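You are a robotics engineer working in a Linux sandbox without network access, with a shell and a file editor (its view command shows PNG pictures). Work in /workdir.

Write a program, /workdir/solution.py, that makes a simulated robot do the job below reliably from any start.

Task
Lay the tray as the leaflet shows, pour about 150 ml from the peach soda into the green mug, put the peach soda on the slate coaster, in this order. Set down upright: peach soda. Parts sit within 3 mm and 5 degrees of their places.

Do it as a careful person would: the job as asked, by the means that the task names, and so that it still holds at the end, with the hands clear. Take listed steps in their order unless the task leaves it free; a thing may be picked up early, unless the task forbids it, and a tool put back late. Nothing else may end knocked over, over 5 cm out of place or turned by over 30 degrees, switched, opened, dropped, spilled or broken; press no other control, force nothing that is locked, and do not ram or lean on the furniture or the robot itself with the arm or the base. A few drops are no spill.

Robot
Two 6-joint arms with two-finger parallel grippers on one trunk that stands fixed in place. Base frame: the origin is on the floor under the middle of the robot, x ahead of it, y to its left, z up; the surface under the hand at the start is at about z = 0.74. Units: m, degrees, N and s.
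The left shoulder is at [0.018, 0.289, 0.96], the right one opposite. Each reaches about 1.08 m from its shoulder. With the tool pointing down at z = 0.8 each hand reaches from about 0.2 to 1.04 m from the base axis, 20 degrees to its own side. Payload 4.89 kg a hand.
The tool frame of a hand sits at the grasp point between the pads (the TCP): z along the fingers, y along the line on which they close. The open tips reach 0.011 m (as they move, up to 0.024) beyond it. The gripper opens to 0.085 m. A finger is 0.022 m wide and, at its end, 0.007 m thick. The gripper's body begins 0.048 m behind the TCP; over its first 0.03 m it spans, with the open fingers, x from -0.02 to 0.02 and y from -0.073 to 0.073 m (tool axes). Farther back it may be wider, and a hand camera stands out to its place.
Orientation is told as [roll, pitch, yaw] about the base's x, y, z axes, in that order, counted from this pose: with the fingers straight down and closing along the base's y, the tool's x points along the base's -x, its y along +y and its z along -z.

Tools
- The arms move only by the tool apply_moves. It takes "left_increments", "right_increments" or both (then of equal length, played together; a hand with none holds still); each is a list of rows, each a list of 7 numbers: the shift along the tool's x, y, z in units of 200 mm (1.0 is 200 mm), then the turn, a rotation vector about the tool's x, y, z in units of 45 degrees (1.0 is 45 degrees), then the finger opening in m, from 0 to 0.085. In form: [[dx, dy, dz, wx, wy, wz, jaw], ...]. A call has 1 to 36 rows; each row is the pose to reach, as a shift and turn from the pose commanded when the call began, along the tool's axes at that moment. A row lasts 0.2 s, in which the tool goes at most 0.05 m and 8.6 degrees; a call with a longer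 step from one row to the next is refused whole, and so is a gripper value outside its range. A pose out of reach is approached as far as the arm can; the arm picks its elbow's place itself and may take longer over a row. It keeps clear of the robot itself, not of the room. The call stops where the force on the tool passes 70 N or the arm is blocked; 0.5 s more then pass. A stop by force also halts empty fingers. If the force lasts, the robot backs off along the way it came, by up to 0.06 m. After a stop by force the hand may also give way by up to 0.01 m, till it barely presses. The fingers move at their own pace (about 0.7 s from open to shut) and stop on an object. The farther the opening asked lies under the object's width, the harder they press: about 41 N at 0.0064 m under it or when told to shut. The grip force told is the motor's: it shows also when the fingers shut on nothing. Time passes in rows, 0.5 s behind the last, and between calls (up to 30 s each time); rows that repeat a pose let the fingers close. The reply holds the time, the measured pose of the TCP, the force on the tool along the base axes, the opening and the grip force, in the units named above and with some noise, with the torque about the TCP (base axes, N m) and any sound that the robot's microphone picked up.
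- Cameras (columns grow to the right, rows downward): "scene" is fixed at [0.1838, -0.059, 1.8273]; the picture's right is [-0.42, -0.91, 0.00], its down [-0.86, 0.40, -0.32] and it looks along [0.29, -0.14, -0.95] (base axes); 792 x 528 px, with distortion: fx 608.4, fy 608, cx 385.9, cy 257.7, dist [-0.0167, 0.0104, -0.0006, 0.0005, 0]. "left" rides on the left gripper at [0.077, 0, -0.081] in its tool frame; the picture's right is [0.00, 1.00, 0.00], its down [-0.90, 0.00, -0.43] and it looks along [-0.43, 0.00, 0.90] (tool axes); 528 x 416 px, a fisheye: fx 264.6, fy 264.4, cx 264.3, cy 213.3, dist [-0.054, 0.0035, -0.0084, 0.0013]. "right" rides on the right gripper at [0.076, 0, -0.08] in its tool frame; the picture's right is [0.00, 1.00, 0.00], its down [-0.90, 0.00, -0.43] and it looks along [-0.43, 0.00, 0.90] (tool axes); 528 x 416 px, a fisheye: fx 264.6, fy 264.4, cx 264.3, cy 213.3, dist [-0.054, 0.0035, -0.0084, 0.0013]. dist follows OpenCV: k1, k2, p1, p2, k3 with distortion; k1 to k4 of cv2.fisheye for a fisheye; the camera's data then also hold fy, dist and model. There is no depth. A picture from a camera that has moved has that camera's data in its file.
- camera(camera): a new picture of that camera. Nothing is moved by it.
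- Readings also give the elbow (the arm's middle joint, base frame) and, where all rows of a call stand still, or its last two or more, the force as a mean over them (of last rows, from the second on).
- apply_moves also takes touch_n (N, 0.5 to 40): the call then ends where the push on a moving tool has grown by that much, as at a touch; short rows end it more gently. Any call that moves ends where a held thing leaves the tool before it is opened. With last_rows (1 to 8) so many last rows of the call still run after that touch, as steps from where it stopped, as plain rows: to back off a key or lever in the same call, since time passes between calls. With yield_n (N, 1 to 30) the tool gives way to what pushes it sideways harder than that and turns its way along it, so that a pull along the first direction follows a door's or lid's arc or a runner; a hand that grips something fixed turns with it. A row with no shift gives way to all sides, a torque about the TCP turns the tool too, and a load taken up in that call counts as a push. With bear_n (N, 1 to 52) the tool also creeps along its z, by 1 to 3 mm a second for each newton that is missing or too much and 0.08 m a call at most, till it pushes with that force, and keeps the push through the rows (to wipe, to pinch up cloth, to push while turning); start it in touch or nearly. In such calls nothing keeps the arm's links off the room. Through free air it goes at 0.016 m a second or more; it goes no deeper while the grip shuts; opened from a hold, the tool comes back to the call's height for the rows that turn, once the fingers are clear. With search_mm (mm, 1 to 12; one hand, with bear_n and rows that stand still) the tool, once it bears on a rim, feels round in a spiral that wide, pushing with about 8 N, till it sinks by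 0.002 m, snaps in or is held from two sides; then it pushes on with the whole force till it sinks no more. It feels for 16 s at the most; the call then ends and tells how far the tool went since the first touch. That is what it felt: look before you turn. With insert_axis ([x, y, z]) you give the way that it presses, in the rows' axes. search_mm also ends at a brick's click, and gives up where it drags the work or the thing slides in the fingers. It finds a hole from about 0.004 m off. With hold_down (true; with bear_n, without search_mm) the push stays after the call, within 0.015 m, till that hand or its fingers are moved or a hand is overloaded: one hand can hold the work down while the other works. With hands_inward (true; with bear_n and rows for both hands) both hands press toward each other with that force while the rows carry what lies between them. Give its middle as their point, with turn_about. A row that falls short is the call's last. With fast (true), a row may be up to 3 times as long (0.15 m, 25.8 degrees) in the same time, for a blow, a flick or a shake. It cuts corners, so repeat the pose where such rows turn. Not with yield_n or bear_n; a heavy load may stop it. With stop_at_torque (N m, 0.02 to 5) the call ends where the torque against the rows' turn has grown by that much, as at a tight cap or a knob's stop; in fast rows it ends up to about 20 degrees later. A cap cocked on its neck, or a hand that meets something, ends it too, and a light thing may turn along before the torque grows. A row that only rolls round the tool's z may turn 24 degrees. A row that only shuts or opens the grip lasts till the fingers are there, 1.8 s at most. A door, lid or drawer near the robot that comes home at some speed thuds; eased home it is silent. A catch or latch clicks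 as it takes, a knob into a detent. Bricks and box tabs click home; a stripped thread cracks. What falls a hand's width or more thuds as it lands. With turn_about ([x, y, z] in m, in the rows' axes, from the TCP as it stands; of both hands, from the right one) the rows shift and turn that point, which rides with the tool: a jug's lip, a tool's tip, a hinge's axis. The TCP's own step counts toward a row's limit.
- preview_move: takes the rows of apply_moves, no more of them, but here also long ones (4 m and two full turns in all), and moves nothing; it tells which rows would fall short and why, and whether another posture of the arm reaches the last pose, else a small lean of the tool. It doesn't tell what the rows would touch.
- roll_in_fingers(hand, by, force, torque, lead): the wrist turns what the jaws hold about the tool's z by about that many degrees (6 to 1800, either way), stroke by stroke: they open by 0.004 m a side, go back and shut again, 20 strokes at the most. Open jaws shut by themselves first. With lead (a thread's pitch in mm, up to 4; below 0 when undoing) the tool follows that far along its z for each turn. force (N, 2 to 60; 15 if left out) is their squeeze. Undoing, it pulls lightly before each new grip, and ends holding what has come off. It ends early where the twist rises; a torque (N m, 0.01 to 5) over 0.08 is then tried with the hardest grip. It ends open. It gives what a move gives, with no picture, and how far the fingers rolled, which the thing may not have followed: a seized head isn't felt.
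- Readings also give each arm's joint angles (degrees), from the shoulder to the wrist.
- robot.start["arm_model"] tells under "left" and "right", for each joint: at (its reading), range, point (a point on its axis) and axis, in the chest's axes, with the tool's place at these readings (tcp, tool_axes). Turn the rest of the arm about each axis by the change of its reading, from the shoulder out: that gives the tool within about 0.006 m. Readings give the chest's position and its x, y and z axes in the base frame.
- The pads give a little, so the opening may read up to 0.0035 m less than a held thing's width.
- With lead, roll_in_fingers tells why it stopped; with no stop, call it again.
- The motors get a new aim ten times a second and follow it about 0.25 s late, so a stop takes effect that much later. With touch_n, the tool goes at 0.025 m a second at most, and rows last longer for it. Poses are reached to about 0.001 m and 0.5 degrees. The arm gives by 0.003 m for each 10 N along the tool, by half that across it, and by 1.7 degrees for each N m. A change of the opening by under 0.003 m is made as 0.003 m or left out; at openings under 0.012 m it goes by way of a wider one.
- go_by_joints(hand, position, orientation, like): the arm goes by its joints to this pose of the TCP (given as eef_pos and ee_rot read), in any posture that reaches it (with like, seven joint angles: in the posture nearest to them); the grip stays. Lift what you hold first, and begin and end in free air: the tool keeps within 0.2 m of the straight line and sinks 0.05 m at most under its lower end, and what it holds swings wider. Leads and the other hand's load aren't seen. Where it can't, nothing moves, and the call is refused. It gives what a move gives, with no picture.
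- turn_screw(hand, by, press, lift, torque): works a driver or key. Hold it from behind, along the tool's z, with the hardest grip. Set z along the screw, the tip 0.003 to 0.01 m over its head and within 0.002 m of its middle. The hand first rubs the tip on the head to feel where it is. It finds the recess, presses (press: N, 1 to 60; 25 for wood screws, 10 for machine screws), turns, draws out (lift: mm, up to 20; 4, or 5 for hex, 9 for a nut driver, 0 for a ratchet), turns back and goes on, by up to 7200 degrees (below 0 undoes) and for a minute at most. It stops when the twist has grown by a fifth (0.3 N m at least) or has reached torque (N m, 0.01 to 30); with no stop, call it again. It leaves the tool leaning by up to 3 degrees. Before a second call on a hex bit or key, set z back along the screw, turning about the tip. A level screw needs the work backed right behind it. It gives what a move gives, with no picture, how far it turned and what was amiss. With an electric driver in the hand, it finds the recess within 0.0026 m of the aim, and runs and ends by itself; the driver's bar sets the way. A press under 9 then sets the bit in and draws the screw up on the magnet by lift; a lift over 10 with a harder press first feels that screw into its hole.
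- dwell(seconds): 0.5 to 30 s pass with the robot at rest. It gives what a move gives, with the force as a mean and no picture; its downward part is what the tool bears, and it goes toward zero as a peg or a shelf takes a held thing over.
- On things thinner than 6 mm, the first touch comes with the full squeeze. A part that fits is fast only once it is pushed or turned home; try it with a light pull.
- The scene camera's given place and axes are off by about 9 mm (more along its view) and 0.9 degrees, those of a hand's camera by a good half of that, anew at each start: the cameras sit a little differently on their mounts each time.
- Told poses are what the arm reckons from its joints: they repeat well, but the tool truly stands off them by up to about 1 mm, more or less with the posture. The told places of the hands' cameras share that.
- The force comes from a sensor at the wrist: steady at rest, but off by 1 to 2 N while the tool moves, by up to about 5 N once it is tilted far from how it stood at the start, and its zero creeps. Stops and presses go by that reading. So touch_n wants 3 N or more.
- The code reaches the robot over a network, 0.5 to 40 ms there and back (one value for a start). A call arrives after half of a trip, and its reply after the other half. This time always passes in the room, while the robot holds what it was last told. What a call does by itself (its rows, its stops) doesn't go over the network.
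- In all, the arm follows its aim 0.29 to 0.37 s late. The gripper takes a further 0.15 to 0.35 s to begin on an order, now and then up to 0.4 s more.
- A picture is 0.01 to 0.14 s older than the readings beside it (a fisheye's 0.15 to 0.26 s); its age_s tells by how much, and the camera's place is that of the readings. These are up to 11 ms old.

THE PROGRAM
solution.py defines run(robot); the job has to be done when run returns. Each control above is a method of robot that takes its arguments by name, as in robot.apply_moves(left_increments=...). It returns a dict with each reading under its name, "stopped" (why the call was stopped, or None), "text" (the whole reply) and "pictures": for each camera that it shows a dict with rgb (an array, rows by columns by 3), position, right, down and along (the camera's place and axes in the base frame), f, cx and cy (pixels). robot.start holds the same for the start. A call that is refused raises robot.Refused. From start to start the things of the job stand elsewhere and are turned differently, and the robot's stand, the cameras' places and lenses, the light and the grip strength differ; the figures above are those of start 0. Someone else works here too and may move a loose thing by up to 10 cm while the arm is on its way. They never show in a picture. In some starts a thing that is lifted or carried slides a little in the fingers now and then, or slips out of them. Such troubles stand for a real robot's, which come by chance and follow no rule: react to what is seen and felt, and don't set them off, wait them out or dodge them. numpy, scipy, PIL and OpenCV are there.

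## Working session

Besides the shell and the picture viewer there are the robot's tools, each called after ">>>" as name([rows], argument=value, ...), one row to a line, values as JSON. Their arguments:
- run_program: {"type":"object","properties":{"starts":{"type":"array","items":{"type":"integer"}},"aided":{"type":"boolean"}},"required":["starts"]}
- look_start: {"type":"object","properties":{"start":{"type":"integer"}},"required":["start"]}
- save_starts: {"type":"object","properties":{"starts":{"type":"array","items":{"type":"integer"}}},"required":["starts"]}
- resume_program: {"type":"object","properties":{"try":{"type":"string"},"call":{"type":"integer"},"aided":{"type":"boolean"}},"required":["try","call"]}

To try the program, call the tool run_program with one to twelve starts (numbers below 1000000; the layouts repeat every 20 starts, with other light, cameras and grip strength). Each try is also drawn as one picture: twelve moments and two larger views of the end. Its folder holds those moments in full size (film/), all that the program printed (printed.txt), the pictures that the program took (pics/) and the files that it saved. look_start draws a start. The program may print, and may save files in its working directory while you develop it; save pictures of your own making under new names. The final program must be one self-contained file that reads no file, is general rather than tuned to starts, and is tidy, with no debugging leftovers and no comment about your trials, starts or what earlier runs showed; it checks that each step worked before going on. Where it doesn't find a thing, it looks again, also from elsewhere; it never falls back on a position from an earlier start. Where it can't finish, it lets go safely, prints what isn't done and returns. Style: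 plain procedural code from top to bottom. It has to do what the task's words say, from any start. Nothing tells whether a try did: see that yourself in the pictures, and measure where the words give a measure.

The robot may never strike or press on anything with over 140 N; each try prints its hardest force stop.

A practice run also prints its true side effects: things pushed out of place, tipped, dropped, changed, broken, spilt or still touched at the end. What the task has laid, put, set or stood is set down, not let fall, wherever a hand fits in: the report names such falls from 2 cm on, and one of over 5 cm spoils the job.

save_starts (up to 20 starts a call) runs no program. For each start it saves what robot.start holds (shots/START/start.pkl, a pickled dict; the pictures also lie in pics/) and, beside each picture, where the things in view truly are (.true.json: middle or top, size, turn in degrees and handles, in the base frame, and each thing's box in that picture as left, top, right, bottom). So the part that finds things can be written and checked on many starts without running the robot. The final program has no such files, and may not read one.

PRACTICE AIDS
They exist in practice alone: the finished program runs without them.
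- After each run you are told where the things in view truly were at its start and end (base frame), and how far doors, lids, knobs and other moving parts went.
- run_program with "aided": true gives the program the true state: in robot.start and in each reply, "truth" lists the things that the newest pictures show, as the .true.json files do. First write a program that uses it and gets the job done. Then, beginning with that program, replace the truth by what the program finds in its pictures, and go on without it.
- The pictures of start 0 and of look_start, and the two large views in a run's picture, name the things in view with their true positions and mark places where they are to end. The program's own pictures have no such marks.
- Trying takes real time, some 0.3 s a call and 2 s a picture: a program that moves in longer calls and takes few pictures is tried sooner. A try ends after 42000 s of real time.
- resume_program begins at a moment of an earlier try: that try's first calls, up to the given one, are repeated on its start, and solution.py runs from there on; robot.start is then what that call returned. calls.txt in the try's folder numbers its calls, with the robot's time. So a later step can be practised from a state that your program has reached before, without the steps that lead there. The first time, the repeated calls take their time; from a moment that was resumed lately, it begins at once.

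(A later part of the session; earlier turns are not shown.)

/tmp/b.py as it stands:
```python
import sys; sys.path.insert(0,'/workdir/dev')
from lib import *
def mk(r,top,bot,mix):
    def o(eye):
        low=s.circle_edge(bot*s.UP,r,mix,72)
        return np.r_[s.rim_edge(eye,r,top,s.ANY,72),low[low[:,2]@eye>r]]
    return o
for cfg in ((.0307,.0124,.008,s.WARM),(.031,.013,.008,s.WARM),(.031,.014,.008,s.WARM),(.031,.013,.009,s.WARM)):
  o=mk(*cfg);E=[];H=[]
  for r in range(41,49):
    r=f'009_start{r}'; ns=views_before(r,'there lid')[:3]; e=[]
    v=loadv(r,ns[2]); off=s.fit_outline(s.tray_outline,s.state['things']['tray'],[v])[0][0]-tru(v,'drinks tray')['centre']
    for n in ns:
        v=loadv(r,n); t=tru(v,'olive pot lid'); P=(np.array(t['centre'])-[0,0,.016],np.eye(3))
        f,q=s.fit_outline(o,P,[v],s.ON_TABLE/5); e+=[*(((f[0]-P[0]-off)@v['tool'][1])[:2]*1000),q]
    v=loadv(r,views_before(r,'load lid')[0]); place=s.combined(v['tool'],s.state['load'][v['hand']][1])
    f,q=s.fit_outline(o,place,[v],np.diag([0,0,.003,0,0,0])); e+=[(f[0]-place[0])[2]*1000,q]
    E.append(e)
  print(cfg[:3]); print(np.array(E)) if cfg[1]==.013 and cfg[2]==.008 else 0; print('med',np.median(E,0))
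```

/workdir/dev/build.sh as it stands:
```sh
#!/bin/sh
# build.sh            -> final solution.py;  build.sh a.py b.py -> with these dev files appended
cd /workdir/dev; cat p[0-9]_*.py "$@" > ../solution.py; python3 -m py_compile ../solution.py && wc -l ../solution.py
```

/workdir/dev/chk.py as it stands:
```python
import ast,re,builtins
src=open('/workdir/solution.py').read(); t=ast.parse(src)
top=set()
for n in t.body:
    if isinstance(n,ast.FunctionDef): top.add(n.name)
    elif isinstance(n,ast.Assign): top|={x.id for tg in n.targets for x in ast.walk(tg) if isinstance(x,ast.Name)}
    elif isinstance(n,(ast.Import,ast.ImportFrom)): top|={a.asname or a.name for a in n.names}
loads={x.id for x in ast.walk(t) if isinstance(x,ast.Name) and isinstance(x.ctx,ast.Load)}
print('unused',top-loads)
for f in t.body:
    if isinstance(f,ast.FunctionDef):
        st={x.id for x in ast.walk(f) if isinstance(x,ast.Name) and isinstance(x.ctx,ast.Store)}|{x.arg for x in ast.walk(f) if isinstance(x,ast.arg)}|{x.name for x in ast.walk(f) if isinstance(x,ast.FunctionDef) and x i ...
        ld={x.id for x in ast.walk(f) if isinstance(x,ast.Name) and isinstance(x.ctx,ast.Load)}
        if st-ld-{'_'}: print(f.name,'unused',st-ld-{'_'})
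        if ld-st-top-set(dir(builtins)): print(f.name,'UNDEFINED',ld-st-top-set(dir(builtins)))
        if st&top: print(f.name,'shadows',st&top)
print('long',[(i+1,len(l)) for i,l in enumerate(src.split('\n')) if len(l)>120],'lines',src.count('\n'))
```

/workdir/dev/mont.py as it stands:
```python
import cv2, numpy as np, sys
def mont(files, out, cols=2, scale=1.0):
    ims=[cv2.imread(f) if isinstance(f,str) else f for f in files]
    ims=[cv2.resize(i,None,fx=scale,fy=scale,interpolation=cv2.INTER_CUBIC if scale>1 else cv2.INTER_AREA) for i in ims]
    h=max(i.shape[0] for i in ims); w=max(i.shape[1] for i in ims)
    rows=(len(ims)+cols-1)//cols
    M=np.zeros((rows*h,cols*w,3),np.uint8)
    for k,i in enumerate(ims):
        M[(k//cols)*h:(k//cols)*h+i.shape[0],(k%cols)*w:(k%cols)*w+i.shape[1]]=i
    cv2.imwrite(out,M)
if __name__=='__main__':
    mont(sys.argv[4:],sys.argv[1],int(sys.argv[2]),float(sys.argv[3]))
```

```bash
cd /workdir/dev && sed -n 301,600p p7_lay.py && cat p8_pour.py p9_run.py
```

```text
def lay_in_the_open(name):
    """Move a fallen stick to where a hand has room to take it by its top."""
    here, options = {hand: shaft_pinches(hand, name, state["things"][name]) for hand in HANDS}, []
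    for place in open_places(name)[:6]:
        for hand, (poses, costs) in here.items():
            ends, end_costs = shaft_pinches(hand, name, place)
            options += [(cost, hand, pose, end)
                        for cost, pose, end in zip(costs + end_costs, poses, ends) if cost < 100]
    if not options:
        raise RuntimeError(f"the {name} lies where no hand can take it")
    _, hand, pose, end = min(options, key=lambda option: option[0])
    park(OTHER[hand])
    state["jaw"][hand] = SHAFT_GRIP.wide
    travel(hand, shifted(pose, way_out(name, pose)))
    if grasp(hand, name, SHAFT_GRIP, pose):
        travel(hand, shifted(end, 0.03 * UP))
        move(hand, [end], step=0.003, touch_n=3)
        let_go(hand)
    find_fallen(hand, name, state["things"][name][0])


def band_slide(view, place):
    """Roughly how far the held bottle's red band shows below where it is expected."""
    slides = np.arange(-0.01, 0.07, 0.002)
    band = near_edge((camera_pose(view)[0] - place[0]) @ place[1], BOTTLE_RADIUS, 0.0885, UP, ANY, 35)[:, 0]
    colours = sample(view["image"], project(view, place[0] + (band - slides[:, None, None] * UP) @ place[1].T))
    redness = np.clip(colours @ RED / (colours @ LIGHT + 0.05), 0, 0.4).mean(1)
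    return slides[np.argmax(np.convolve(redness, np.ones(7), "same"))]


def follow_bottle(hand, view):
    """See whether the bottle has slid or turned between the pads."""
    place, closing, still = combined(view["tool"], state["load"][hand][1]), view["tool"][1][:, 1], np.zeros(3)
    (across, _, up), pivot = place[1].T, view["tool"][0] + 0.004 * view["tool"][1][:, 2]
    drift = 0.0005 + 0.1 * max(band_slide(view, place) - 0.004, 0.0)
    freedom = np.array([np.r_[0.004 * up, still], np.r_[0.001 * closing, still], np.r_[drift * across, still],
                        np.r_[still, 0.12 * closing], np.r_[still, 0.002 * across]]).T
    seen, share = place, 0.0
    for angle in np.radians(sorted(range(-20, 21, 5), key=abs)):
        point, axes = nudged(place, np.r_[still, angle * closing], pivot)
        guess = point - band_slide(view, (point, axes)) * axes[:, 2], axes
        trial = fit_outline(held_bottle_outline, guess, [view], freedom, (8, 4, 2.5), pivot)
        seen, share = trial if trial[1] > share + 0.03 else (seen, share)
        if share > 0.8:
            break
    point, axes = relative(place, seen)
    if share > 0.4 and (abs(point[2]) > 0.003 or tilt_of((point, axes)) > 2.5):
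        change = point * [1, 0, 1], turn(Y, np.degrees(np.arcsin(axes[0, 2])))
        state["load"][hand] = "bottle", combined(state["load"][hand][1], change)


def follow_slide(hand, view):
    """See whether a low thing has slid down in the fingers."""
    name, held = state["load"][hand]
    place, closing, still = combined(view["tool"], held), view["tool"][1][:, 1], np.zeros(3)
    freedom = np.array([np.r_[0.004 * UP, still], np.r_[0.001 * closing, still],
                        np.r_[still, 0.02 * closing * (name != "lime")], np.r_[still, 0.03 * UP * (name == "mug")]]).T
    height = grip_of(name).height
    pinch = place[0] + height * place[1][:, 2]
    (point, axes), share = fit_outline(OUTLINES[kind_of(name)], place, [view], freedom, (12, 5, 2.5), pinch)
    slide = point + height * axes[:, 2] - pinch
    if share > 0.45 and slide[2] < -0.0015:
        state["load"][hand] = name, relative(view["tool"], (point - (slide @ closing) * closing, axes))


def check_load(hand):
    """Make sure that the hand still holds its thing, and see how. Returns the view that this took."""
    name, view = state["load"][hand][0], take_view(hand)
    if not is_holding(hand):
        raise RuntimeError(f"the {name} has slipped out of the fingers")
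    if name == "bottle":
        follow_bottle(hand, view)
    elif name not in ("lid", *STICK_LENGTH):
        follow_slide(hand, view)
    return view


# ---------------------------------------------------------------- setting down

def pose_for(hand, goal, yaw):
    """The pose near a yaw in which the hand has its load at a goal."""
    name, (point, axes) = state["load"][hand]
    pose = pose_of(goal[0], goal[1] @ axes.T)
    pose[3] = yaw + wrap(pose[3] - yaw, 360 / len(grip_of(name).turns))
    return shifted(pose, -tool_axes(pose) @ point)


def best_yaw(hand, goal):
    name = state["load"][hand][0]
    poses = facing_poses(hand, np.array([pose_for(hand, goal, yaw) for yaw in grip_of(name).turns]))
    return poses[np.argmin(grip_costs(hand, name, poses) + np.abs(poses[:, 3] - current_pose(hand)[3]) / 300), 3]


def base_is_there(base, views):
    """Refine the tray's place, or see that the coaster, which the bottle partly hides, has not been moved."""
    things = state["things"]
    before, there = things[base], still_there(base, views, 0.3)
    if base == "coaster" and norm(things[base][0] - before[0]) < 0.012:
        things[base] = before
    return there


def check_seat(hand, name, views):
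    """Refine the place where a thing is to go. Returns False if that has been moved away."""
    base = "coaster" if name == "bottle" else "tray"
    if base == "tray" and abs(current_pose(hand)[4]) > 35:
        return True  # a hand that leans so far sees too little of the tray
    if not base_is_there(base, views):
        find_again(hand, base, views)
        return False
    if name == "lime":
        still_there("mug", views)
    return True


def lower(hand, pose, leeway):
    """Lower the load till it touches, and dab round that spot till it sinks into its seat. Returns whether it did."""
    name = state["load"][hand][0]
    grip, deepest = grip_of(name), -0.002 if name == "lime" else -0.008
    over = np.r_[pose[:2], measured(hand)[0][2], pose[3:]]
    move(hand, [over, shifted(pose, (grip.seat + 0.005) * UP)], step=0.004, touch_n=4)
    for count in range(24 if name in STICK_LENGTH else 8):
        aim = shifted(pose, 0.0013 * leeway * np.sqrt(count) * heading(137.5 * count))
        if count:
            clear = max(measured(hand)[0][2] - pose[2], grip.seat) + 0.004
            go(hand, [np.r_[measured(hand)[0][:2], pose[2] + clear, pose[3:]], shifted(aim, clear * UP)])
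        move(hand, [shifted(aim, deepest * UP)], step=0.002, touch_n=4)
        if not is_holding(hand):
            raise RuntimeError(f"the {name} has slipped out of the fingers")
        if measured(hand)[0][2] - pose[2] < leeway * grip.play:
            return True
    return False


def let_go(hand):
    """Open the fingers where the load stands and draw them clear."""
    name, held = state["load"].pop(hand)
    state["things"][name] = combined(measured(hand), held)
    set_jaw(hand, grip_of(name).wide)
    pose = current_pose(hand)
    go(hand, [shifted(pose, way_out(name, pose))], step=0.025, rest=3)


def put_back(hand):
    """Set what a hand holds down where it was taken from."""
    name = state["load"][hand][0]
    pose = pose_for(hand, state["things"][name], state["taken"][name][3])
    park(OTHER[hand])
    travel(hand, shifted(pose, (grip_of(name).seat + 0.025) * UP))
    lower(hand, pose, 1.4)
    let_go(hand)


def set_down(hand):
    """Carry the load to its place, seat it there and let go. Returns False where it does not go in."""
    name = state["load"][hand][0]
    above = (grip_of(name).seat + 0.025) * UP
    for leeway in (1.0, 1.2, 1.4):
        yaw = best_yaw(hand, goal_of(name))
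        park(OTHER[hand])
        travel(hand, shifted(pose_for(hand, goal_of(name), yaw), above), rest=3)
        if check_seat(hand, name, [check_load(hand)]):
            pose = pose_for(hand, goal_of(name), yaw)
            if lower(hand, pose, leeway):
                let_go(hand)
                point, axes = state["things"][name]
                state["things"][name] = np.r_[point[:2], goal_of(name)[0][2]], turn(UP, bearing(axes[:, 0]))
                return True
            go(hand, [shifted(pose, above)], step=0.02)
    return False


def misplacement(hand, name):
    """Look how far a thing that was set down is from its place, in parts of what is allowed."""
    things, pose, goal = state["things"], current_pose(hand), goal_of(name)[0]
    if name == "bottle":
        views = [look_down(hand, goal, 1.05)]
    elif abs(pose[4]) > 35 or norm(pose[:2] - goal[:2]) > 0.03:
        views = [look_down(hand, goal, goal[2] + STICK_LENGTH.get(name, 0.05) + 0.08)]
    else:
        views = [take_view(hand)]
    base_is_there("coaster" if name == "bottle" else "tray", views)
    if name in STICK_LENGTH:
        things[name] = goal_of(name)
    if not still_there(name, views, 0.4 if name == "bottle" else 0.55):
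        find_fallen(hand, name, goal)
    place = relative(goal_of(name), things[name])
    turned = abs(wrap(bearing(place[1][:, 0]), 180)) if name in ("mug", "lime") else 0.0
    off = norm(np.r_[middle_of(name, place)[:2], place[0][2]]) / (0.007 if name == "bottle" else 0.003)
    return max(off, turned / 5, tilt_of(place) / 7)


def centre_between_jaws(hand, name, along, higher=0.0):
    """Line a thing up in its seat by shutting the jaws on it along a bearing."""
    grip, yaw = GRIPS[name], current_pose(hand)[3]
    poses = grip_poses(hand, grip._replace(height=grip.height + higher), goal_of(name), ALL_ROUND, 0)
    costs = grip_costs(hand, name, poses)
    pose = poses[np.argmin(costs + np.abs(wrap(poses[:, 3] + 90 - along, 180)) / 5 + np.abs(poses[:, 3] - yaw) / 200)]
    if costs.min() < 100:
        state["jaw"][hand] = grip.wide
        travel(hand, shifted(pose, 0.07 * UP), rest=3)
        if not move(hand, [pose], step=0.005, touch_n=5):
            set_jaw(hand, grip.width - 0.002)
            set_jaw(hand, grip.width + 0.004)
            set_jaw(hand, grip.wide)
        go(hand, [shifted(pose, 0.06 * UP)], step=0.02, rest=3)


def straighten(hand, name):
    """Stand a stick that leans in its socket upright, or centre the lid along with the pot under it."""
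    things = state["things"]
    if name in STICK_LENGTH:
        centre_between_jaws(hand, name, bearing(things[name][1][:, 2]))
        return
    for along in (0, 90):
        centre_between_jaws(hand, "pot", along)
    for part in ("pot", "lid"):
        things[part] = goal_of(part)


def lid_is_down(hand):
    """Feel for the top of the lid's knob with the shut fingers."""
    pose = pose_at(goal_of("lid")[0] + (LID_HEIGHT + fingertip(0.0)) * UP, current_pose(hand)[3])
    state["jaw"][hand] = 0.0
    travel(hand, shifted(pose, 0.02 * UP), rest=3)
    move(hand, [shifted(pose, -0.005 * UP)], step=0.0015, touch_n=3)
    rise = measured(hand)[0][2] - pose[2]
    go(hand, [shifted(pose, 0.07 * UP)], step=0.02)
    set_jaw(hand, WIDE)
    return rise < 0.002


def seat_lid(hand):
    """Where the lid sits cocked on the rim, pinch its knob upright so that it drops in. Returns whether it is down."""
    for along in (0, 90, 45, 135) * 2:
        if lid_is_down(hand):
            return True
        centre_between_jaws(hand, "lid", along, LID_PLUG)
    return lid_is_down(hand)


def settle(hand, name):
    """The misplacement of a thing that was set down, once a cocked lid or a leaning stick has been put right."""
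    if name == "lid" and not seat_lid(hand):
        return np.inf
    error = misplacement(hand, name)
    for _ in range(8):
        if name in ("lid", *STICK_LENGTH) and 0.65 < error < 2:
            straighten(hand, name)
            error = misplacement(hand, name)
    return error


def bring(name):
    """Take a thing to its place, and again where it does not sit well."""
    for allowed in (0.42 if name in RECESSES else 0.6, 0.7, 0.85, 1.0):
        hand = next(iter(state["load"]), None) or take(name)
        if not set_down(hand):
            put_back(hand)
        elif settle(hand, name) < (1.0 if name in ("lid", *STICK_LENGTH) else allowed):
            state["laid"].add(name)
            return
    raise RuntimeError(f"the {name} does not go into its place")


def review(allowed):
    """Look over the light parts again and put them right. A stick may rock over well after it was let go."""
    for _ in range(8):
        all_well = True
        for name in ("lime", "straw", "stirrer", "pick", "lid"):
            hand = min(HANDS, key=lambda side: norm(goal_of(name)[0] - arm_base(side)))
            error = misplacement(hand, name)
            if name != "lime" and allowed < error < 2:
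                straighten(hand, name)
                error, all_well = settle(hand, name), False
            if error > 1.2:
                state["laid"].discard(name)
                despite_slips(bring, name)
                all_well = False
        if all_well:
            return
        wait(20)
    raise RuntimeError("a part does not stay at its place")


# ---------------------------------------------------------------- pouring

WANTED_ML, MUG_FLOOR, FOAM_SECONDS = 150.0, 0.01, 10.0
# The bottle's lip by its tilt: how far it stays short of the mug's middle, and how high over the rim.
LIP_TILTS = (0, 30, 50, 65, 75, 85, 95)
LIP_SHORT = (0.06, 0.025, 0.006, 0.006, 0.006, 0.006, 0.008)
LIP_HIGH = (0.23, 0.16, 0.09, 0.046, 0.03, 0.021, 0.018)
SAFE_TILT, FIRST_TILT, LAST_TILT, ML_PER_DEGREE = 55.0, 66.0, 105.0, 18.0


def mug_radius(height):
    return np.interp(height, [MUG_FLOOR, MUG_HEIGHT], [0.0284, 0.0339])


def wall_blueness(view, heights):
    """How blue the mug's far wall looks along rings at these heights, away from the lime."""
    mug = state["things"]["mug"][0]
    around = heading(bearing(mug - camera_pose(view)[0]) - SIDE[view["hand"]] * np.linspace(-20, 50, 29))
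    wall = mug + mug_radius(heights)[:, None, None] * around + heights[:, None, None] * UP
    return sample(view["image"], project(view, wall)) @ [0.0, -0.55, 1.0]


def ml_in_mug(view, empty):
    """The amount in the mug, from the height up to which its wall looks bluer than in the empty mug.

    The stream and its drops are bluer too, so the least changed part of each ring counts.
    """
    heights = np.arange(0.002, 0.0855, 0.0005)
    change = np.percentile(wall_blueness(view, heights) - wall_blueness(empty, heights), 30, axis=1)
    steps = [min(change[k - 8:k].mean(), np.median(change[:k]) + 0.04) - change[k + 1:k + 9].mean()
             for k in range(8, len(heights) - 8)]
    if max(steps) < 0.03:
        return 0.0
    wet_below = np.cumsum(np.clip(change / 0.04 - 1, -1, 1))[8:-8]
    k = 8 + int(np.argmax(steps + 0.0003 * wet_below))
    wet, dry = change[k - 8:k - 4].mean(), change[k + 5:k + 9].mean()
    level = heights[k - 6] + 0.0005 * (np.clip((change[k - 6:k + 7] - dry) / max(wet - dry, 0.01), 0, 1).sum() - 0.5)
    return max(1e6 * np.pi * mug_radius((level + MUG_FLOOR) / 2) ** 2 * (level - MUG_FLOOR), 1.0)


def pouring_poses(hand, yaw, tilts):
    """The poses in which the bottle is tilted so far toward yaw, its lip over the mug and beside the lime."""
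    _, (point, axes) = state["load"][hand]
    aim = state["things"]["mug"][0] + MUG_HEIGHT * UP - 0.004 * SIDE[hand] * heading(yaw + 90)
    poses = []
    for tilt in tilts:
        lip = aim - np.interp(tilt, LIP_TILTS, LIP_SHORT) * heading(yaw) + np.interp(tilt, LIP_TILTS, LIP_HIGH) * UP
        pose = pose_of(lip, turn(UP, yaw) @ turn(Y, tilt) @ axes.T)
        poses.append(shifted(pose, -tool_axes(pose) @ (point + axes @ [BOTTLE_MOUTH, 0.0, BOTTLE_HEIGHT])))
    return np.array(poses)


def tilt_bottle(hand, yaw, tilt, rest=0):
    start = tilt_of(combined(measured(hand), state["load"][hand][1]))
    tilts = np.linspace(start, tilt, 2 + int(abs(tilt - start) / 7))[1:]
    go(hand, pouring_poses(hand, yaw, tilts), step=0.049, swing=8.4, rest=rest)


def pouring_yaw(hand):
    def cost(yaw):
        poses = pouring_poses(hand, yaw, LIP_TILTS)
        return awkwardness(hand, poses, state["jaw"][hand], ["mug"], 0.0 * UP).max() + abs(abs(yaw) - 50) / 10
    return min(-SIDE[hand] * np.arange(20, 61, 5), key=cost)


def watch(watcher, point, busy):
    """Look at a point from its side with the free hand, clear of the other hand's busy poses."""
    side = SIDE[watcher]
    poses = np.array([pose_at(point + [ahead, side * aside, 1.3 * aside - 0.02], 0, 0, -side * 30)
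                      for aside in np.arange(0.11, 0.2, 0.01) for ahead in (0.04, 0.07, 0.01)])
    room = clearance(watcher, poses, hand_balls(WIDE), other_poses=busy)
    return look_from(watcher, poses[np.argmax(np.minimum(room, 0.02) - (slack(watcher, poses) < 0))])


def pour(hand, yaw, empty, tilt, poured):
    """Tilt the bottle on, watching the level, till the mug holds enough; then tilt back. Returns the last tilt."""
    tilt_bottle(hand, yaw, tilt)
    history = [(state["reply"]["t"] - 0.8, poured)] * 2
    while True:
        check_load(hand)
        seen = ml_in_mug(take_view(OTHER[hand]), empty)
        level_lost = poured > 0.6 * WANTED_ML and seen < poured - 20
        poured = np.clip(seen, poured - 3, poured + 35)
        history.append((state["reply"]["t"], poured))
        rate = max((poured - history[-3][1]) / (history[-1][0] - history[-3][0]), 0.0)
        missing = WANTED_ML + 1.5 - poured
        if missing <= 0.45 * rate or level_lost or tilt >= LAST_TILT or len(history) > 60:
            break
        wanted_rate = np.clip((missing - 1.1 * rate) / 1.5, 10, 20)
        tilt += np.clip(0.75 * rate / ML_PER_DEGREE + 0.5 * (wanted_rate ** 0.5 - rate ** 0.5), -1.5, 2.5)
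        tilt_bottle(hand, yaw, tilt)
    tilt_bottle(hand, yaw, SAFE_TILT)
    return tilt


def held_by_the_middle(hand):
    check_load(hand)
    foot, axes = state["load"][hand][1]
    return -foot @ axes[:, 2] < GRIPS["bottle"].height + 0.012


def fetch(name):
    """Bring the bottle to the mug. Where it slides far down on the way, set it back and take it anew."""
    for _ in range(4):
        hand = take(name)
        if held_by_the_middle(hand):
            yaw = pouring_yaw(hand)
            travel(hand, pouring_poses(hand, yaw, [0])[0], rest=2)
            if held_by_the_middle(hand):
                return hand, yaw
        put_back(hand)
    raise RuntimeError(f"the {name} keeps sliding in the fingers")


def serve(name):
    """Take the bottle and pour the wanted amount into the mug."""
    hand, yaw = fetch(name)
    watcher = OTHER[hand]
    view = watch(watcher, state["things"]["mug"][0] + MUG_HEIGHT * UP, pouring_poses(hand, yaw, LIP_TILTS))
    if not still_there("mug", [view], 0.4):
        raise RuntimeError("the mug is not under the bottle")
    try:
        tilt_bottle(hand, yaw, SAFE_TILT, rest=2)
        check_load(hand)
        tilt_bottle(hand, yaw, SAFE_TILT)
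        empty, tilt, poured = take_view(watcher), FIRST_TILT, 0.0
        for _ in range(3):
            if poured < WANTED_ML - 15:
                tilt = pour(hand, yaw, empty, tilt, poured) - 3
                poured = ml_in_mug(take_view(watcher), empty)
            if poured < WANTED_ML - 15:
                wait(FOAM_SECONDS)
                poured = ml_in_mug(take_view(watcher), empty)
    finally:
        if is_holding(hand):
            tilt_bottle(hand, yaw, 0)
    print(f"About {poured:.0f} ml are in the mug.")
    if poured < 0.7 * WANTED_ML:
        raise RuntimeError("too little soda came out of the bottle")
    park(watcher)


# ---------------------------------------------------------------- the job

def despite_slips(work, name):
    """Do some work with a thing. Where that slips out of the fingers, find it and begin again."""
    for _ in range(4):
        try:
            return work(name)
        except RuntimeError:
            emptied = [hand for hand in state["load"] if not is_holding(hand)]
            if not emptied:
                raise
        print(f"The {name} slipped out of the fingers.")
        state["load"].clear()
        find_fallen(emptied[0], name, measured(emptied[0])[0])
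    raise RuntimeError(f"the {name} keeps slipping out of the fingers")


def run(robot):
    state.clear()
    state.update(robot=robot, reply=robot.start, things={}, load={}, width={}, taken={}, laid=set(),
                 jaw=dict.fromkeys(HANDS, WIDE), mount={hand: np.zeros(6) for hand in HANDS})
    parts = "left saucer", "right saucer", "mug", "pot", "lime", "lid", "straw", "stirrer", "pick"
    steps = [(f"lay the {name}", despite_slips, bring, name) for name in parts]
    steps += [("check the tray", review, 0.68), ("pour the soda", despite_slips, serve, "bottle"),
              ("put the bottle on the coaster", despite_slips, bring, "bottle"), ("the last check", review, 0.8)]
    try:
        survey()
        while steps:
            _, work, *arguments = steps[0]
            work(*arguments)
            steps.pop(0)
        print("The tray is laid, the soda is poured and the bottle stands on the coaster.")
    except (RuntimeError, robot.Refused) as trouble:
        print(f"Stopped, as {trouble}. Not done: {', '.join(step[0] for step in steps)}.")
    try:
        for hand in list(state["load"]):
            put_back(hand)
        for hand in HANDS:
            park(hand)
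    except (RuntimeError, robot.Refused) as trouble:
        print(f"The hands stay where they are, as {trouble}.")
```

```bash
cd /workdir/dev && for f in p[0-9]_*.py; do cmp $f bak5/$f; done; ./build.sh && python3 chk.py; wc -l ../solution.py; grep -n "open(\|pickle\|truth\|imwrite" ../solution.py
```

```text
1827 ../solution.py
unused {'run'}
pads_outline unused {'eye'}
run UNDEFINED {'trouble'}
long [] lines 1827
1827 ../solution.py
1259:            lay_in_the_open(name)
1360:def lay_in_the_open(name):
```

>>> run_program(starts=[210,211,212,213,214,215,216,217,218,219])

```text
start 210: the program ran to its end; ended at 466 s after 272 calls; force stops 0; side effects: none; picture: runs/030_start210/film.png
truly, at the start (base frame, m): cork saucer middle [0.369, 0.151, 0.748], turned 154.0 degrees; cork saucer middle [0.347, -0.059, 0.748], turned -174.0 degrees; green mug middle [0.387, 0.266, 0.784], turned -2.0 degrees; lime slice middle [0.374, 0.364, 0.78], turned 36.0 degrees; olive pot middle [0.476, -0.429, 0.765], turned 44.0 degrees; olive pot lid middle [0.579, -0.257, 0.756], turned 28.0 degrees; steel straw middle [0.671, 0.245, 0.826], turned -73.0 degrees; stirrer middle [0.643, 0.341, 0.816], turned -73.0 degrees; olive pick middle [0.657, 0.293, 0.792], turned -73.0 degrees; peach soda middle [0.477, -0.317, 0.847], turned -68.0 degrees; slate coaster top [0.619, -0.387, 0.748], turned -69.0 degrees
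truly, at the end (base frame, m): cork saucer middle [0.523, 0.071, 0.757], turned 126.0 degrees; cork saucer middle [0.523, -0.072, 0.757], turned -158.0 degrees; green mug middle [0.524, 0.088, 0.797], turned 89.0 degrees; lime slice middle [0.559, 0.07, 0.841], turned 0.0 degrees; olive pot middle [0.523, -0.072, 0.778], turned 14.0 degrees; olive pot lid middle [0.523, -0.073, 0.811], turned 106.0 degrees; steel straw middle [0.601, 0.129, 0.835], turned -90.0 degrees; stirrer middle [0.601, 0.0, 0.825], turned -45.0 degrees; olive pick middle [0.601, -0.13, 0.801], turned -105.0 degrees; peach soda middle [0.62, -0.386, 0.855], turned -153.0 degrees; slate coaster top [0.619, -0.387, 0.748], turned -69.0 degrees; bottle cap middle [0.363, -0.464, 0.748], turned 174.0 degrees
About 148 ml are in the mug.
The tray is laid, the soda is poured and the bottle stands on the coaster.

start 211: the program ran to its end; ended at 424 s after 274 calls; force stops 0; side effects: none; picture: runs/030_start211/film.png
truly, at the start (base frame, m): cork saucer middle [0.562, 0.312, 0.748], turned 47.0 degrees; cork saucer middle [0.462, -0.203, 0.748], turned 170.0 degrees; green mug middle [0.867, 0.396, 0.784], turned 60.0 degrees; lime slice middle [0.475, 0.493, 0.78], turned -29.0 degrees; olive pot middle [0.654, -0.227, 0.765], turned -43.0 degrees; olive pot lid middle [0.511, -0.412, 0.756], turned -64.0 degrees; steel straw middle [0.661, 0.3, 0.826], turned -91.0 degrees; stirrer middle [0.662, 0.4, 0.816], turned -91.0 degrees; olive pick middle [0.661, 0.35, 0.792], turned -91.0 degrees; peach soda middle [0.467, 0.07, 0.847], turned -53.0 degrees; slate coaster top [0.69, -0.359, 0.748], turned 162.0 degrees; garnish dish middle [0.506, 0.476, 0.76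], turned -119.0 degrees; straw block middle [0.661, 0.35, 0.758], turned -91.0 degrees
truly, at the end (base frame, m): cork saucer middle [0.623, 0.123, 0.757], turned 17.0 degrees; cork saucer middle [0.622, -0.023, 0.757], turned -175.0 degrees; green mug middle [0.624, 0.14, 0.797], turned 90.0 degrees; lime slice middle [0.66, 0.123, 0.841], turned 0.0 degrees; olive pot middle [0.623, -0.022, 0.778], turned -36.0 degrees; olive pot lid middle [0.624, -0.022, 0.811], turned -32.0 degrees; steel straw middle [0.701, 0.18, 0.835], turned -60.0 degrees; stirrer middle [0.7, 0.049, 0.825], turned 180.0 degrees; olive pick middle [0.701, -0.08, 0.801], turned -120.0 degrees; peach soda middle [0.691, -0.358, 0.855], turned -107.0 degrees; slate coaster top [0.69, -0.359, 0.748], turned 162.0 degrees; garnish dish middle [0.506, 0.476, 0.76], turned -119.0 degrees
About 154 ml are in the mug.
The tray is laid, the soda is poured and the bottle stands on the coaster.

start 212: the program ran to its end; ended at 437 s after 275 calls; force stops 0; side effects: none; picture: runs/030_start212/film.png
truly, at the start (base frame, m): cork saucer middle [0.622, 0.634, 0.748], turned -175.0 degrees; cork saucer middle [0.508, 0.143, 0.748], turned -69.0 degrees; green mug middle [0.667, 0.407, 0.784], turned 138.0 degrees; lime slice middle [0.484, 0.477, 0.78], turned -24.0 degrees; olive pot middle [0.491, -0.096, 0.765], turned 96.0 degrees; olive pot lid middle [0.702, -0.065, 0.756], turned 101.0 degrees; steel straw middle [0.878, 0.391, 0.826], turned -94.0 degrees; stirrer middle [0.886, 0.491, 0.816], turned -94.0 degrees; olive pick middle [0.882, 0.441, 0.792], turned -94.0 degrees; peach soda middle [0.543, -0.282, 0.847], turned 59.0 degrees; slate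 coaster top [0.704, -0.236, 0.748], turned -56.0 degrees; garnish dish middle [0.517, 0.463, 0.76], turned -114.0 degrees
truly, at the end (base frame, m): cork saucer middle [0.673, 0.222, 0.757], turned -175.0 degrees; cork saucer middle [0.674, 0.078, 0.757], turned -83.0 degrees; green mug middle [0.672, 0.238, 0.797], turned 91.0 degrees; lime slice middle [0.707, 0.221, 0.841], turned 0.0 degrees; olive pot middle [0.674, 0.078, 0.778], turned 107.0 degrees; olive pot lid middle [0.673, 0.078, 0.811], turned 174.0 degrees; steel straw middle [0.751, 0.279, 0.835], turned -90.0 degrees; stirrer middle [0.751, 0.149, 0.825], turned 180.0 degrees; olive pick middle [0.751, 0.022, 0.802], turned -121.0 degrees; peach soda middle [0.705, -0.237, 0.855], turned 74.0 degrees; slate coaster top [0.704, -0.236, 0.748], turned -56.0 degrees; short slat middle [0.495, -0.89, 0.765], turned -90.0 degrees; short slat middle [0.555, -0.89, 0.765], turned -90.0 degrees; garnish dish middle [0.517, 0.463, 0.76], turned -114.0 degrees
About 157 ml are in the mug.
The tray is laid, the soda is poured and the bottle stands on the coaster.

start 213: the program ran to its end; ended at 456 s after 285 calls; force stops 0; side effects: none; picture: runs/030_start213/film.png
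truly, at the start (base frame, m): cork saucer middle [0.496, 0.312, 0.748], turned 175.0 degrees; cork saucer middle [0.455, -0.048, 0.748], turned -4.0 degrees; green mug middle [0.625, 0.389, 0.784], turned 76.0 degrees; lime slice middle [0.468, 0.423, 0.78], turned 21.0 degrees; olive pot middle [0.593, -0.192, 0.765], turned -171.0 degrees; olive pot lid middle [0.771, -0.246, 0.756], turned -90.0 degrees; steel straw middle [0.745, 0.293, 0.826], turned -87.0 degrees; stirrer middle [0.74, 0.393, 0.816], turned -87.0 degrees; olive pick middle [0.742, 0.343, 0.792], turned -87.0 degrees; peach soda middle [0.546, -0.37, 0.847], turned -175.0 degrees; slate coaster top [0.704, -0.363, 0.748], turned -96.0 degrees; drinks tray middle [0.64, 0.05, 0.76], turned -90.0 degrees; garnish dish middle [0.502, 0.436, 0.76], turned -69.0 degrees
truly, at the end (base frame, m): cork saucer middle [0.623, 0.122, 0.757], turned 128.0 degrees; cork saucer middle [0.623, -0.021, 0.757], turned -5.0 degrees; green mug middle [0.622, 0.138, 0.797], turned 92.0 degrees; lime slice middle [0.657, 0.121, 0.841], turned 0.0 degrees; olive pot middle [0.623, -0.022, 0.778], turned -143.0 degrees; olive pot lid middle [0.623, -0.021, 0.811], turned -77.0 degrees; steel straw middle [0.701, 0.179, 0.835], turned -106.0 degrees; stirrer middle [0.701, 0.05, 0.825], turned -180.0 degrees; olive pick middle [0.701, -0.08, 0.801], turned -120.0 degrees; peach soda middle [0.702, -0.362, 0.855], turned -152.0 degrees; slate coaster top [0.704, -0.363, 0.748], turned -96.0 degrees; short slat middle [0.445, -0.99, 0.765], turned -90.0 degrees
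About 150 ml are in the mug.
The tray is laid, the soda is poured and the bottle stands on the coaster.

start 214: the program ran to its end; ended at 483 s after 284 calls; force stops 0; side effects: none; picture: runs/030_start214/film.png
truly, at the start (base frame, m): cork saucer middle [0.473, 0.14, 0.748], turned 52.0 degrees; cork saucer middle [0.477, -0.255, 0.748], turned 17.0 degrees; green mug middle [0.642, 0.314, 0.784], turned 107.0 degrees; lime slice middle [0.438, 0.402, 0.78], turned -1.0 degrees; olive pot middle [0.583, -0.251, 0.765], turned -121.0 degrees; olive pot lid middle [0.775, -0.222, 0.756], turned 139.0 degrees; steel straw middle [0.755, 0.25, 0.826], turned -117.0 degrees; stirrer middle [0.8, 0.339, 0.816], turned -117.0 degrees; olive pick middle [0.777, 0.295, 0.792], turned -117.0 degrees; peach soda middle [0.462, -0.409, 0.847], turned -12.0 degrees; slate coaster top [0.713, -0.381, 0.748], turned 101.0 degrees; garnish dish middle [0.473, 0.401, 0.76], turned -91.0 degrees
truly, at the end (base frame, m): cork saucer middle [0.623, 0.072, 0.757], turned 3.0 degrees; cork saucer middle [0.623, -0.073, 0.757], turned 17.0 degrees; green mug middle [0.622, 0.089, 0.797], turned 90.0 degrees; lime slice middle [0.657, 0.072, 0.841], turned 0.0 degrees; olive pot middle [0.622, -0.073, 0.778], turned -108.0 degrees; olive pot lid middle [0.623, -0.073, 0.811], turned 152.0 degrees; steel straw middle [0.701, 0.129, 0.835], turned -135.0 degrees; stirrer middle [0.701, -0.001, 0.825], turned 177.0 degrees; olive pick middle [0.701, -0.131, 0.801], turned -151.0 degrees; peach soda middle [0.714, -0.382, 0.855], turned -74.0 degrees; slate coaster top [0.713, -0.381, 0.748], turned 101.0 degrees; bottle cap middle [0.465,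 -0.494, 0.748], turned 163.0 degrees
About 146 ml are in the mug.
The tray is laid, the soda is poured and the bottle stands on the coaster.

start 215: the program ran to its end; ended at 454 s after 291 calls; force stops 0; side effects: none; picture: runs/030_start215/film.png
truly, at the start (base frame, m): cork saucer middle [0.561, 0.116, 0.748], turned 70.0 degrees; cork saucer middle [0.573, -0.213, 0.748], turned -1.0 degrees; green mug middle [0.693, 0.273, 0.784], turned 151.0 degrees; lime slice middle [0.52, 0.354, 0.78], turned -9.0 degrees; olive pot middle [0.546, -0.368, 0.765], turned 10.0 degrees; olive pot lid middle [0.839, -0.222, 0.756], turned -149.0 degrees; steel straw middle [0.857, 0.214, 0.826], turned -59.0 degrees; stirrer middle [0.805, 0.3, 0.816], turned -59.0 degrees; olive pick middle [0.831, 0.257, 0.792], turned -59.0 degrees; peach soda middle [0.775, -0.458, 0.847], turned -81.0 degrees; slate coaster top [0.688, -0.279, 0.748], turned -93.0 degrees; garnish dish middle [0.555, 0.348, 0.76], turned -99.0 degrees; slate coaster middle [0.688, -0.279, 0.744], turned -93.0 degrees; straw block middle [0.831, 0.257, 0.758], turned -59.0 degrees
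truly, at the end (base frame, m): cork saucer middle [0.723, 0.072, 0.757], turned 70.0 degrees; cork saucer middle [0.722, -0.073, 0.757], turned 1.0 degrees; green mug middle [0.723, 0.089, 0.797], turned 90.0 degrees; lime slice middle [0.758, 0.071, 0.841], turned 0.0 degrees; olive pot middle [0.723, -0.074, 0.778], turned 55.0 degrees; olive pot lid middle [0.722, -0.074, 0.811], turned -84.0 degrees; steel straw middle [0.801, 0.129, 0.835], turned -76.0 degrees; stirrer middle [0.801, -0.001, 0.825], turned -45.0 degrees; olive pick middle [0.802, -0.129, 0.802], turned -91.0 degrees; peach soda middle [0.69, -0.281, 0.855], turned -72.0 degrees; slate coaster top [0.688, -0.279, 0.748], turned -93.0 degrees
About 151 ml are in the mug.
The tray is laid, the soda is poured and the bottle stands on the coaster.

start 216: the program ran to its end; ended at 460 s after 266 calls; force stops 0; side effects: none; picture: runs/030_start216/film.png
truly, at the start (base frame, m): cork saucer middle [0.743, 0.361, 0.748], turned -4.0 degrees; cork saucer middle [0.509, 0.089, 0.748], turned -167.0 degrees; green mug middle [0.71, 0.545, 0.784], turned -135.0 degrees; lime slice middle [0.468, 0.455, 0.78], turned -10.0 degrees; olive pot middle [0.647, -0.187, 0.765], turned 144.0 degrees; olive pot lid middle [0.746, -0.166, 0.756], turned 71.0 degrees; steel straw middle [0.849, 0.365, 0.826], turned -105.0 degrees; stirrer middle [0.875, 0.461, 0.816], turned -105.0 degrees; olive pick middle [0.862, 0.413, 0.792], turned -105.0 degrees; peach soda middle [0.635, -0.333, 0.847], turned -170.0 degrees; slate coaster top [0.84, -0.301, 0.748], turned -87.0 degrees; garnish dish middle [0.503, 0.448, 0.76], turned -100.0 degrees
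truly, at the end (base frame, m): cork saucer middle [0.673, 0.171, 0.757], turned -34.0 degrees; cork saucer middle [0.673, 0.028, 0.757], turned -167.0 degrees; green mug middle [0.673, 0.188, 0.797], turned 90.0 degrees; lime slice middle [0.707, 0.171, 0.841], turned 0.0 degrees; olive pot middle [0.672, 0.027, 0.778], turned 144.0 degrees; olive pot lid middle [0.672, 0.026, 0.811], turned 71.0 degrees; steel straw middle [0.75, 0.23, 0.835], turned -105.0 degrees; stirrer middle [0.751, 0.1, 0.825], turned 179.0 degrees; olive pick middle [0.751, -0.03, 0.801], turned -135.0 degrees; peach soda middle [0.842, -0.302, 0.855], turned -171.0 degrees; slate coaster top [0.84, -0.301, 0.748], turned -87.0 degrees; short slat middle [0.495, -0.94, 0.765], turned -90.0 degrees
About 148 ml are in the mug.
The tray is laid, the soda is poured and the bottle stands on the coaster.

start 217: the program ran to its end; ended at 467 s after 274 calls; force stops 0; side effects: none; picture: runs/030_start217/film.png
truly, at the start (base frame, m): cork saucer middle [0.729, 0.447, 0.748], turned 86.0 degrees; cork saucer middle [0.518, -0.159, 0.748], turned 135.0 degrees; green mug middle [0.555, 0.332, 0.784], turned 98.0 degrees; lime slice middle [0.491, 0.473, 0.78], turned 15.0 degrees; olive pot middle [0.522, 0.011, 0.765], turned -83.0 degrees; olive pot lid middle [0.846, -0.24, 0.756], turned -6.0 degrees; steel straw middle [0.852, 0.284, 0.826], turned -78.0 degrees; stirrer middle [0.831, 0.381, 0.816], turned -78.0 degrees; olive pick middle [0.841, 0.332, 0.792], turned -78.0 degrees; peach soda middle [0.711, -0.184, 0.847], turned 114.0 degrees; slate coaster top [0.692, -0.333, 0.748], turned -86.0 degrees; garnish dish middle [0.525, 0.482, 0.76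], turned -75.0 degrees
truly, at the end (base frame, m): cork saucer middle [0.672, 0.172, 0.757], turned 38.0 degrees; cork saucer middle [0.672, 0.028, 0.757], turned 152.0 degrees; green mug middle [0.674, 0.189, 0.797], turned 84.0 degrees; lime slice middle [0.707, 0.172, 0.841], turned 0.0 degrees; olive pot middle [0.673, 0.027, 0.778], turned -87.0 degrees; olive pot lid middle [0.673, 0.027, 0.811], turned 7.0 degrees; steel straw middle [0.751, 0.23, 0.835], turned -75.0 degrees; stirrer middle [0.751, 0.1, 0.825], turned -30.0 degrees; olive pick middle [0.751, -0.031, 0.801], turned -90.0 degrees; peach soda middle [0.691, -0.332, 0.855], turned 111.0 degrees; slate coaster top [0.692, -0.333, 0.748], turned -86.0 degrees; short slat middle [0.495, -0.94, 0.765], turned -90.0 degrees; garnish dish middle [0.525, 0.482, 0.76], turned -75.0 degrees
About 155 ml are in the mug.
The tray is laid, the soda is poured and the bottle stands on the coaster.

start 218: the program ran to its end; ended at 471 s after 291 calls; force stops 0; side effects: none; picture: runs/030_start218/film.png
truly, at the start (base frame, m): cork saucer middle [0.47, 0.184, 0.748], turned -139.0 degrees; cork saucer middle [0.469, -0.098, 0.748], turned -115.0 degrees; green mug middle [0.651, 0.238, 0.784], turned 100.0 degrees; lime slice middle [0.44, 0.381, 0.78], turned -10.0 degrees; olive pot middle [0.52, -0.261, 0.765], turned 139.0 degrees; olive pot lid middle [0.752, -0.288, 0.756], turned -133.0 degrees; steel straw middle [0.844, 0.238, 0.826], turned -79.0 degrees; stirrer middle [0.825, 0.336, 0.816], turned -79.0 degrees; olive pick middle [0.835, 0.287, 0.792], turned -79.0 degrees; peach soda middle [0.547, -0.392, 0.847], turned 88.0 degrees; slate coaster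 top [0.679, -0.414, 0.748], turned -100.0 degrees; garnish dish middle [0.475, 0.374, 0.76], turned -100.0 degrees
truly, at the end (base frame, m): cork saucer middle [0.623, 0.072, 0.757], turned -155.0 degrees; cork saucer middle [0.623, -0.073, 0.757], turned -115.0 degrees; green mug middle [0.622, 0.089, 0.797], turned 91.0 degrees; lime slice middle [0.656, 0.072, 0.841], turned 0.0 degrees; olive pot middle [0.622, -0.073, 0.778], turned 158.0 degrees; olive pot lid middle [0.623, -0.073, 0.811], turned -110.0 degrees; steel straw middle [0.701, 0.13, 0.835], turned -89.0 degrees; stirrer middle [0.701, 0.0, 0.825], turned -44.0 degrees; olive pick middle [0.701, -0.129, 0.801], turned -105.0 degrees; peach soda middle [0.682, -0.415, 0.855], turned 120.0 degrees; slate coaster top [0.679, -0.414, 0.748], turned -100.0 degrees; bottle cap middle [0.444, -0.483, 0.748], turned 180.0 degrees
The lid slipped out of the fingers.
About 145 ml are in the mug.
The tray is laid, the soda is poured and the bottle stands on the coaster.

start 219: the program ran to its end; ended at 525 s after 297 calls; force stops 0; side effects: none; picture: runs/030_start219/film.png
truly, at the start (base frame, m): cork saucer middle [0.533, 0.249, 0.748], turned -64.0 degrees; cork saucer middle [0.625, -0.181, 0.748], turned -91.0 degrees; green mug middle [0.67, 0.345, 0.784], turned -3.0 degrees; lime slice middle [0.509, 0.447, 0.78], turned 4.0 degrees; olive pot middle [0.483, -0.068, 0.765], turned -74.0 degrees; olive pot lid middle [0.753, -0.123, 0.756], turned -112.0 degrees; steel straw middle [0.838, 0.379, 0.826], turned -88.0 degrees; stirrer middle [0.834, 0.479, 0.816], turned -88.0 degrees; olive pick middle [0.836, 0.429, 0.792], turned -88.0 degrees; peach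 soda middle [0.477, -0.263, 0.847], turned -98.0 degrees; slate coaster top [0.818, -0.287, 0.748], turned -148.0 degrees; garnish dish middle [0.544, 0.45, 0.76], turned -86.0 degrees
truly, at the end (base frame, m): cork saucer middle [0.674, 0.172, 0.757], turned -95.0 degrees; cork saucer middle [0.672, 0.029, 0.757], turned -91.0 degrees; green mug middle [0.673, 0.19, 0.797], turned 90.0 degrees; lime slice middle [0.708, 0.173, 0.841], turned 0.0 degrees; olive pot middle [0.673, 0.029, 0.778], turned -75.0 degrees; olive pot lid middle [0.673, 0.028, 0.811], turned -147.0 degrees; steel straw middle [0.75, 0.23, 0.835], turned -60.0 degrees; stirrer middle [0.751, 0.1, 0.825], turned 176.0 degrees; olive pick middle [0.75, -0.03, 0.801], turned -119.0 degrees; peach soda middle [0.819, -0.286, 0.855], turned -171.0 degrees; slate coaster top [0.818, -0.287, 0.748], turned -148.0 degrees; short slat middle [0.495, -0.94, 0.765], turned -90.0 degrees
About 149 ml are in the mug.
The tray is laid, the soda is poured and the bottle stands on the coaster.
```

```bash
cd /workdir/dev; cat pics.py; ls ../runs/030_start217 ../runs/030_start217/pics | head -120; sed -n 1,140p ../runs/030_start217/calls.txt | cut -c1-200
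```

```text
# pics.py RUN x y z radius [half] : crops of a point from the pictures of an unhooked run taken within radius of it
import sys,glob,json,cv2,numpy as np
from mont import mont
run=sys.argv[1]; P=np.array(sys.argv[2:5],float); R=float(sys.argv[5]); half=int(sys.argv[6]) if len(sys.argv)>6 else 70; ims=[]
for f in sorted(glob.glob(f'/workdir/runs/{run}/pics/*t.json')):
    c=json.load(open(f)); d=P-c['position']
    if np.linalg.norm(d)>R: continue
    l=np.array([c['right'],c['down'],c['along']])@d; a=np.arctan2(np.hypot(*l[:2]),l[2])
    if a>.9: continue
    u=(np.array([c['cx'],c['cy']])+c['f']*l[:2]/np.hypot(*l[:2])*a*(1+c['dist'][0]*a*a)).astype(int)
    im=cv2.copyMakeBorder(cv2.imread(f[:-4]+'png'),200,200,200,200,0)[u[1]+200-half:u[1]+200+half,u[0]+200-half:u[0]+200+half]
    im=cv2.convertScaleAbs(cv2.resize(im,(300,300),interpolation=cv2.INTER_CUBIC),alpha=1.5); cv2.putText(im,f.split('/')[-1][:-5],(3,15),0,.5,(255,255,255),1); ims.append(im)
mont(ims[:15],'/tmp/a1.png',5); print(len(ims))
../runs/030_start217:
calls.txt
film
film.png
pics
printed.txt
solution.py

../runs/030_start217/pics:
000_left.json
000_left.png
000_right.json
000_right.png
000_scene.json
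000_scene.png
002_left.json
002_left.png
005_right.json
005_right.png
007_left.json
007_left.png
010_left.json
010_left.png
012_left.json
012_left.png
016_right.json
016_right.png
019_right.json
019_right.png
021_right.json
021_right.png
026_left.json
026_left.png
028_left.json
028_left.png
036_left.json
036_left.png
042_left.json
042_left.png
045_left.json
045_left.png
047_left.json
047_left.png
055_left.json
055_left.png
061_left.json
061_left.png
064_left.json
064_left.png
066_left.json
066_left.png
074_left.json
074_left.png
080_left.json
080_left.png
084_right.json
084_right.png
087_right.json
087_right.png
094_right.json
094_right.png
100_right.json
100_right.png
104_left.json
104_left.png
106_left.json
106_left.png
113_left.json
113_left.png
119_left.json
119_left.png
123_right.json
123_right.png
125_right.json
125_right.png
132_right.json
132_right.png
143_right.json
143_right.png
147_left.json
147_left.png
149_left.json
149_left.png
155_left.json
155_left.png
161_left.json
161_left.png
163_left.json
163_left.png
166_left.json
166_left.png
172_left.json
172_left.png
178_left.json
178_left.png
180_left.json
180_left.png
182_left.json
182_left.png
189_left.json
189_left.png
195_left.json
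195_left.png
197_left.json
197_left.png
199_left.json
199_left.png
201_left.json
201_left.png
205_right.json
205_right.png
208_left.json
208_left.png
212_right.json
212_right.png
214_right.json
214_right.png
219_right.json
219_right.png
222_right.json
1 3.0 s apply_moves
2 3.0 s camera
3 6.1 s apply_moves
4 6.1 s camera
5 10.7 s apply_moves
6 10.7 s camera
7 15.0 s apply_moves
8 15.0 s camera
9 18.7 s apply_moves
10 18.8 s camera
11 23.3 s apply_moves
12 27.8 s apply_moves
13 27.8 s camera
14 32.1 s apply_moves
15 32.1 s camera
16 35.9 s apply_moves
17 35.9 s camera
18 45.4 s apply_moves
19 50.5 s apply_moves
20 50.5 s camera
21 52.0 s apply_moves
22 52.0 s camera
23 54.9 s apply_moves
24 56.0 s apply_moves
25 57.5 s apply_moves
26 58.8 s apply_moves
27 62.5 s apply_moves
28 62.5 s camera
29 64.6 s apply_moves
30 66.8 s apply_moves
31 68.5 s apply_moves
32 70.6 s apply_moves
33 70.6 s camera
34 74.2 s apply_moves
35 74.2 s camera
36 75.7 s apply_moves
37 75.7 s camera
38 78.6 s apply_moves
39 79.7 s apply_moves
40 81.6 s apply_moves
41 82.9 s apply_moves
42 86.0 s apply_moves
43 86.0 s camera
44 88.1 s apply_moves
45 90.4 s apply_moves
46 91.9 s apply_moves
47 94.0 s apply_moves
48 94.0 s camera
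49 97.4 s apply_moves
50 97.4 s camera
51 98.9 s apply_moves
52 98.9 s camera
53 101.8 s apply_moves
54 102.9 s apply_moves
55 104.6 s apply_moves
56 105.9 s apply_moves
57 108.6 s apply_moves
58 108.6 s camera
59 110.5 s apply_moves
60 113.5 s apply_moves
61 115.0 s apply_moves
62 117.1 s apply_moves
63 117.1 s camera
64 122.1 s apply_moves
65 128.4 s apply_moves
66 128.4 s camera
67 130.0 s apply_moves
68 130.0 s camera
69 132.9 s apply_moves
70 134.0 s apply_moves
71 136.3 s apply_moves
72 137.6 s apply_moves
73 140.1 s apply_moves
74 140.1 s camera
75 142.0 s apply_moves
76 145.0 s apply_moves
77 146.5 s apply_moves
78 148.6 s apply_moves
79 148.6 s camera
80 154.6 s apply_moves
81 158.5 s apply_moves
82 158.5 s camera
83 160.0 s apply_moves
84 160.0 s camera
85 162.9 s apply_moves
86 164.0 s apply_moves
87 165.5 s apply_moves
88 167.0 s apply_moves
89 171.1 s apply_moves
90 171.1 s camera
91 173.2 s apply_moves
92 177.1 s apply_moves
93 178.6 s apply_moves
94 180.7 s apply_moves
95 180.7 s camera
96 185.5 s apply_moves
97 191.4 s apply_moves
98 191.4 s camera
99 192.9 s apply_moves
100 192.9 s camera
101 195.8 s apply_moves
102 196.9 s apply_moves
103 199.3 s apply_moves
104 200.5 s apply_moves
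105 204.5 s apply_moves
106 204.5 s camera
107 206.4 s apply_moves
108 208.9 s apply_moves
109 210.6 s apply_moves
110 212.7 s apply_moves
111 214.6 s apply_moves
112 218.5 s apply_moves
113 220.0 s apply_moves
114 222.0 s apply_moves
115 222.1 s camera
116 228.1 s apply_moves
117 233.4 s apply_moves
118 233.4 s camera
119 234.9 s apply_moves
120 235.0 s camera
121 237.9 s apply_moves
122 239.0 s apply_moves
123 241.1 s apply_moves
124 242.7 s apply_moves
125 245.0 s apply_moves
126 245.0 s camera
127 246.9 s apply_moves
128 251.3 s apply_moves
129 253.0 s apply_moves
130 255.0 s apply_moves
131 255.1 s camera
132 258.5 s apply_moves
133 258.5 s camera
134 260.0 s apply_moves
135 260.0 s camera
136 262.9 s apply_moves
137 264.0 s apply_moves
138 266.4 s apply_moves
139 267.8 s apply_moves
140 272.0 s apply_moves
```

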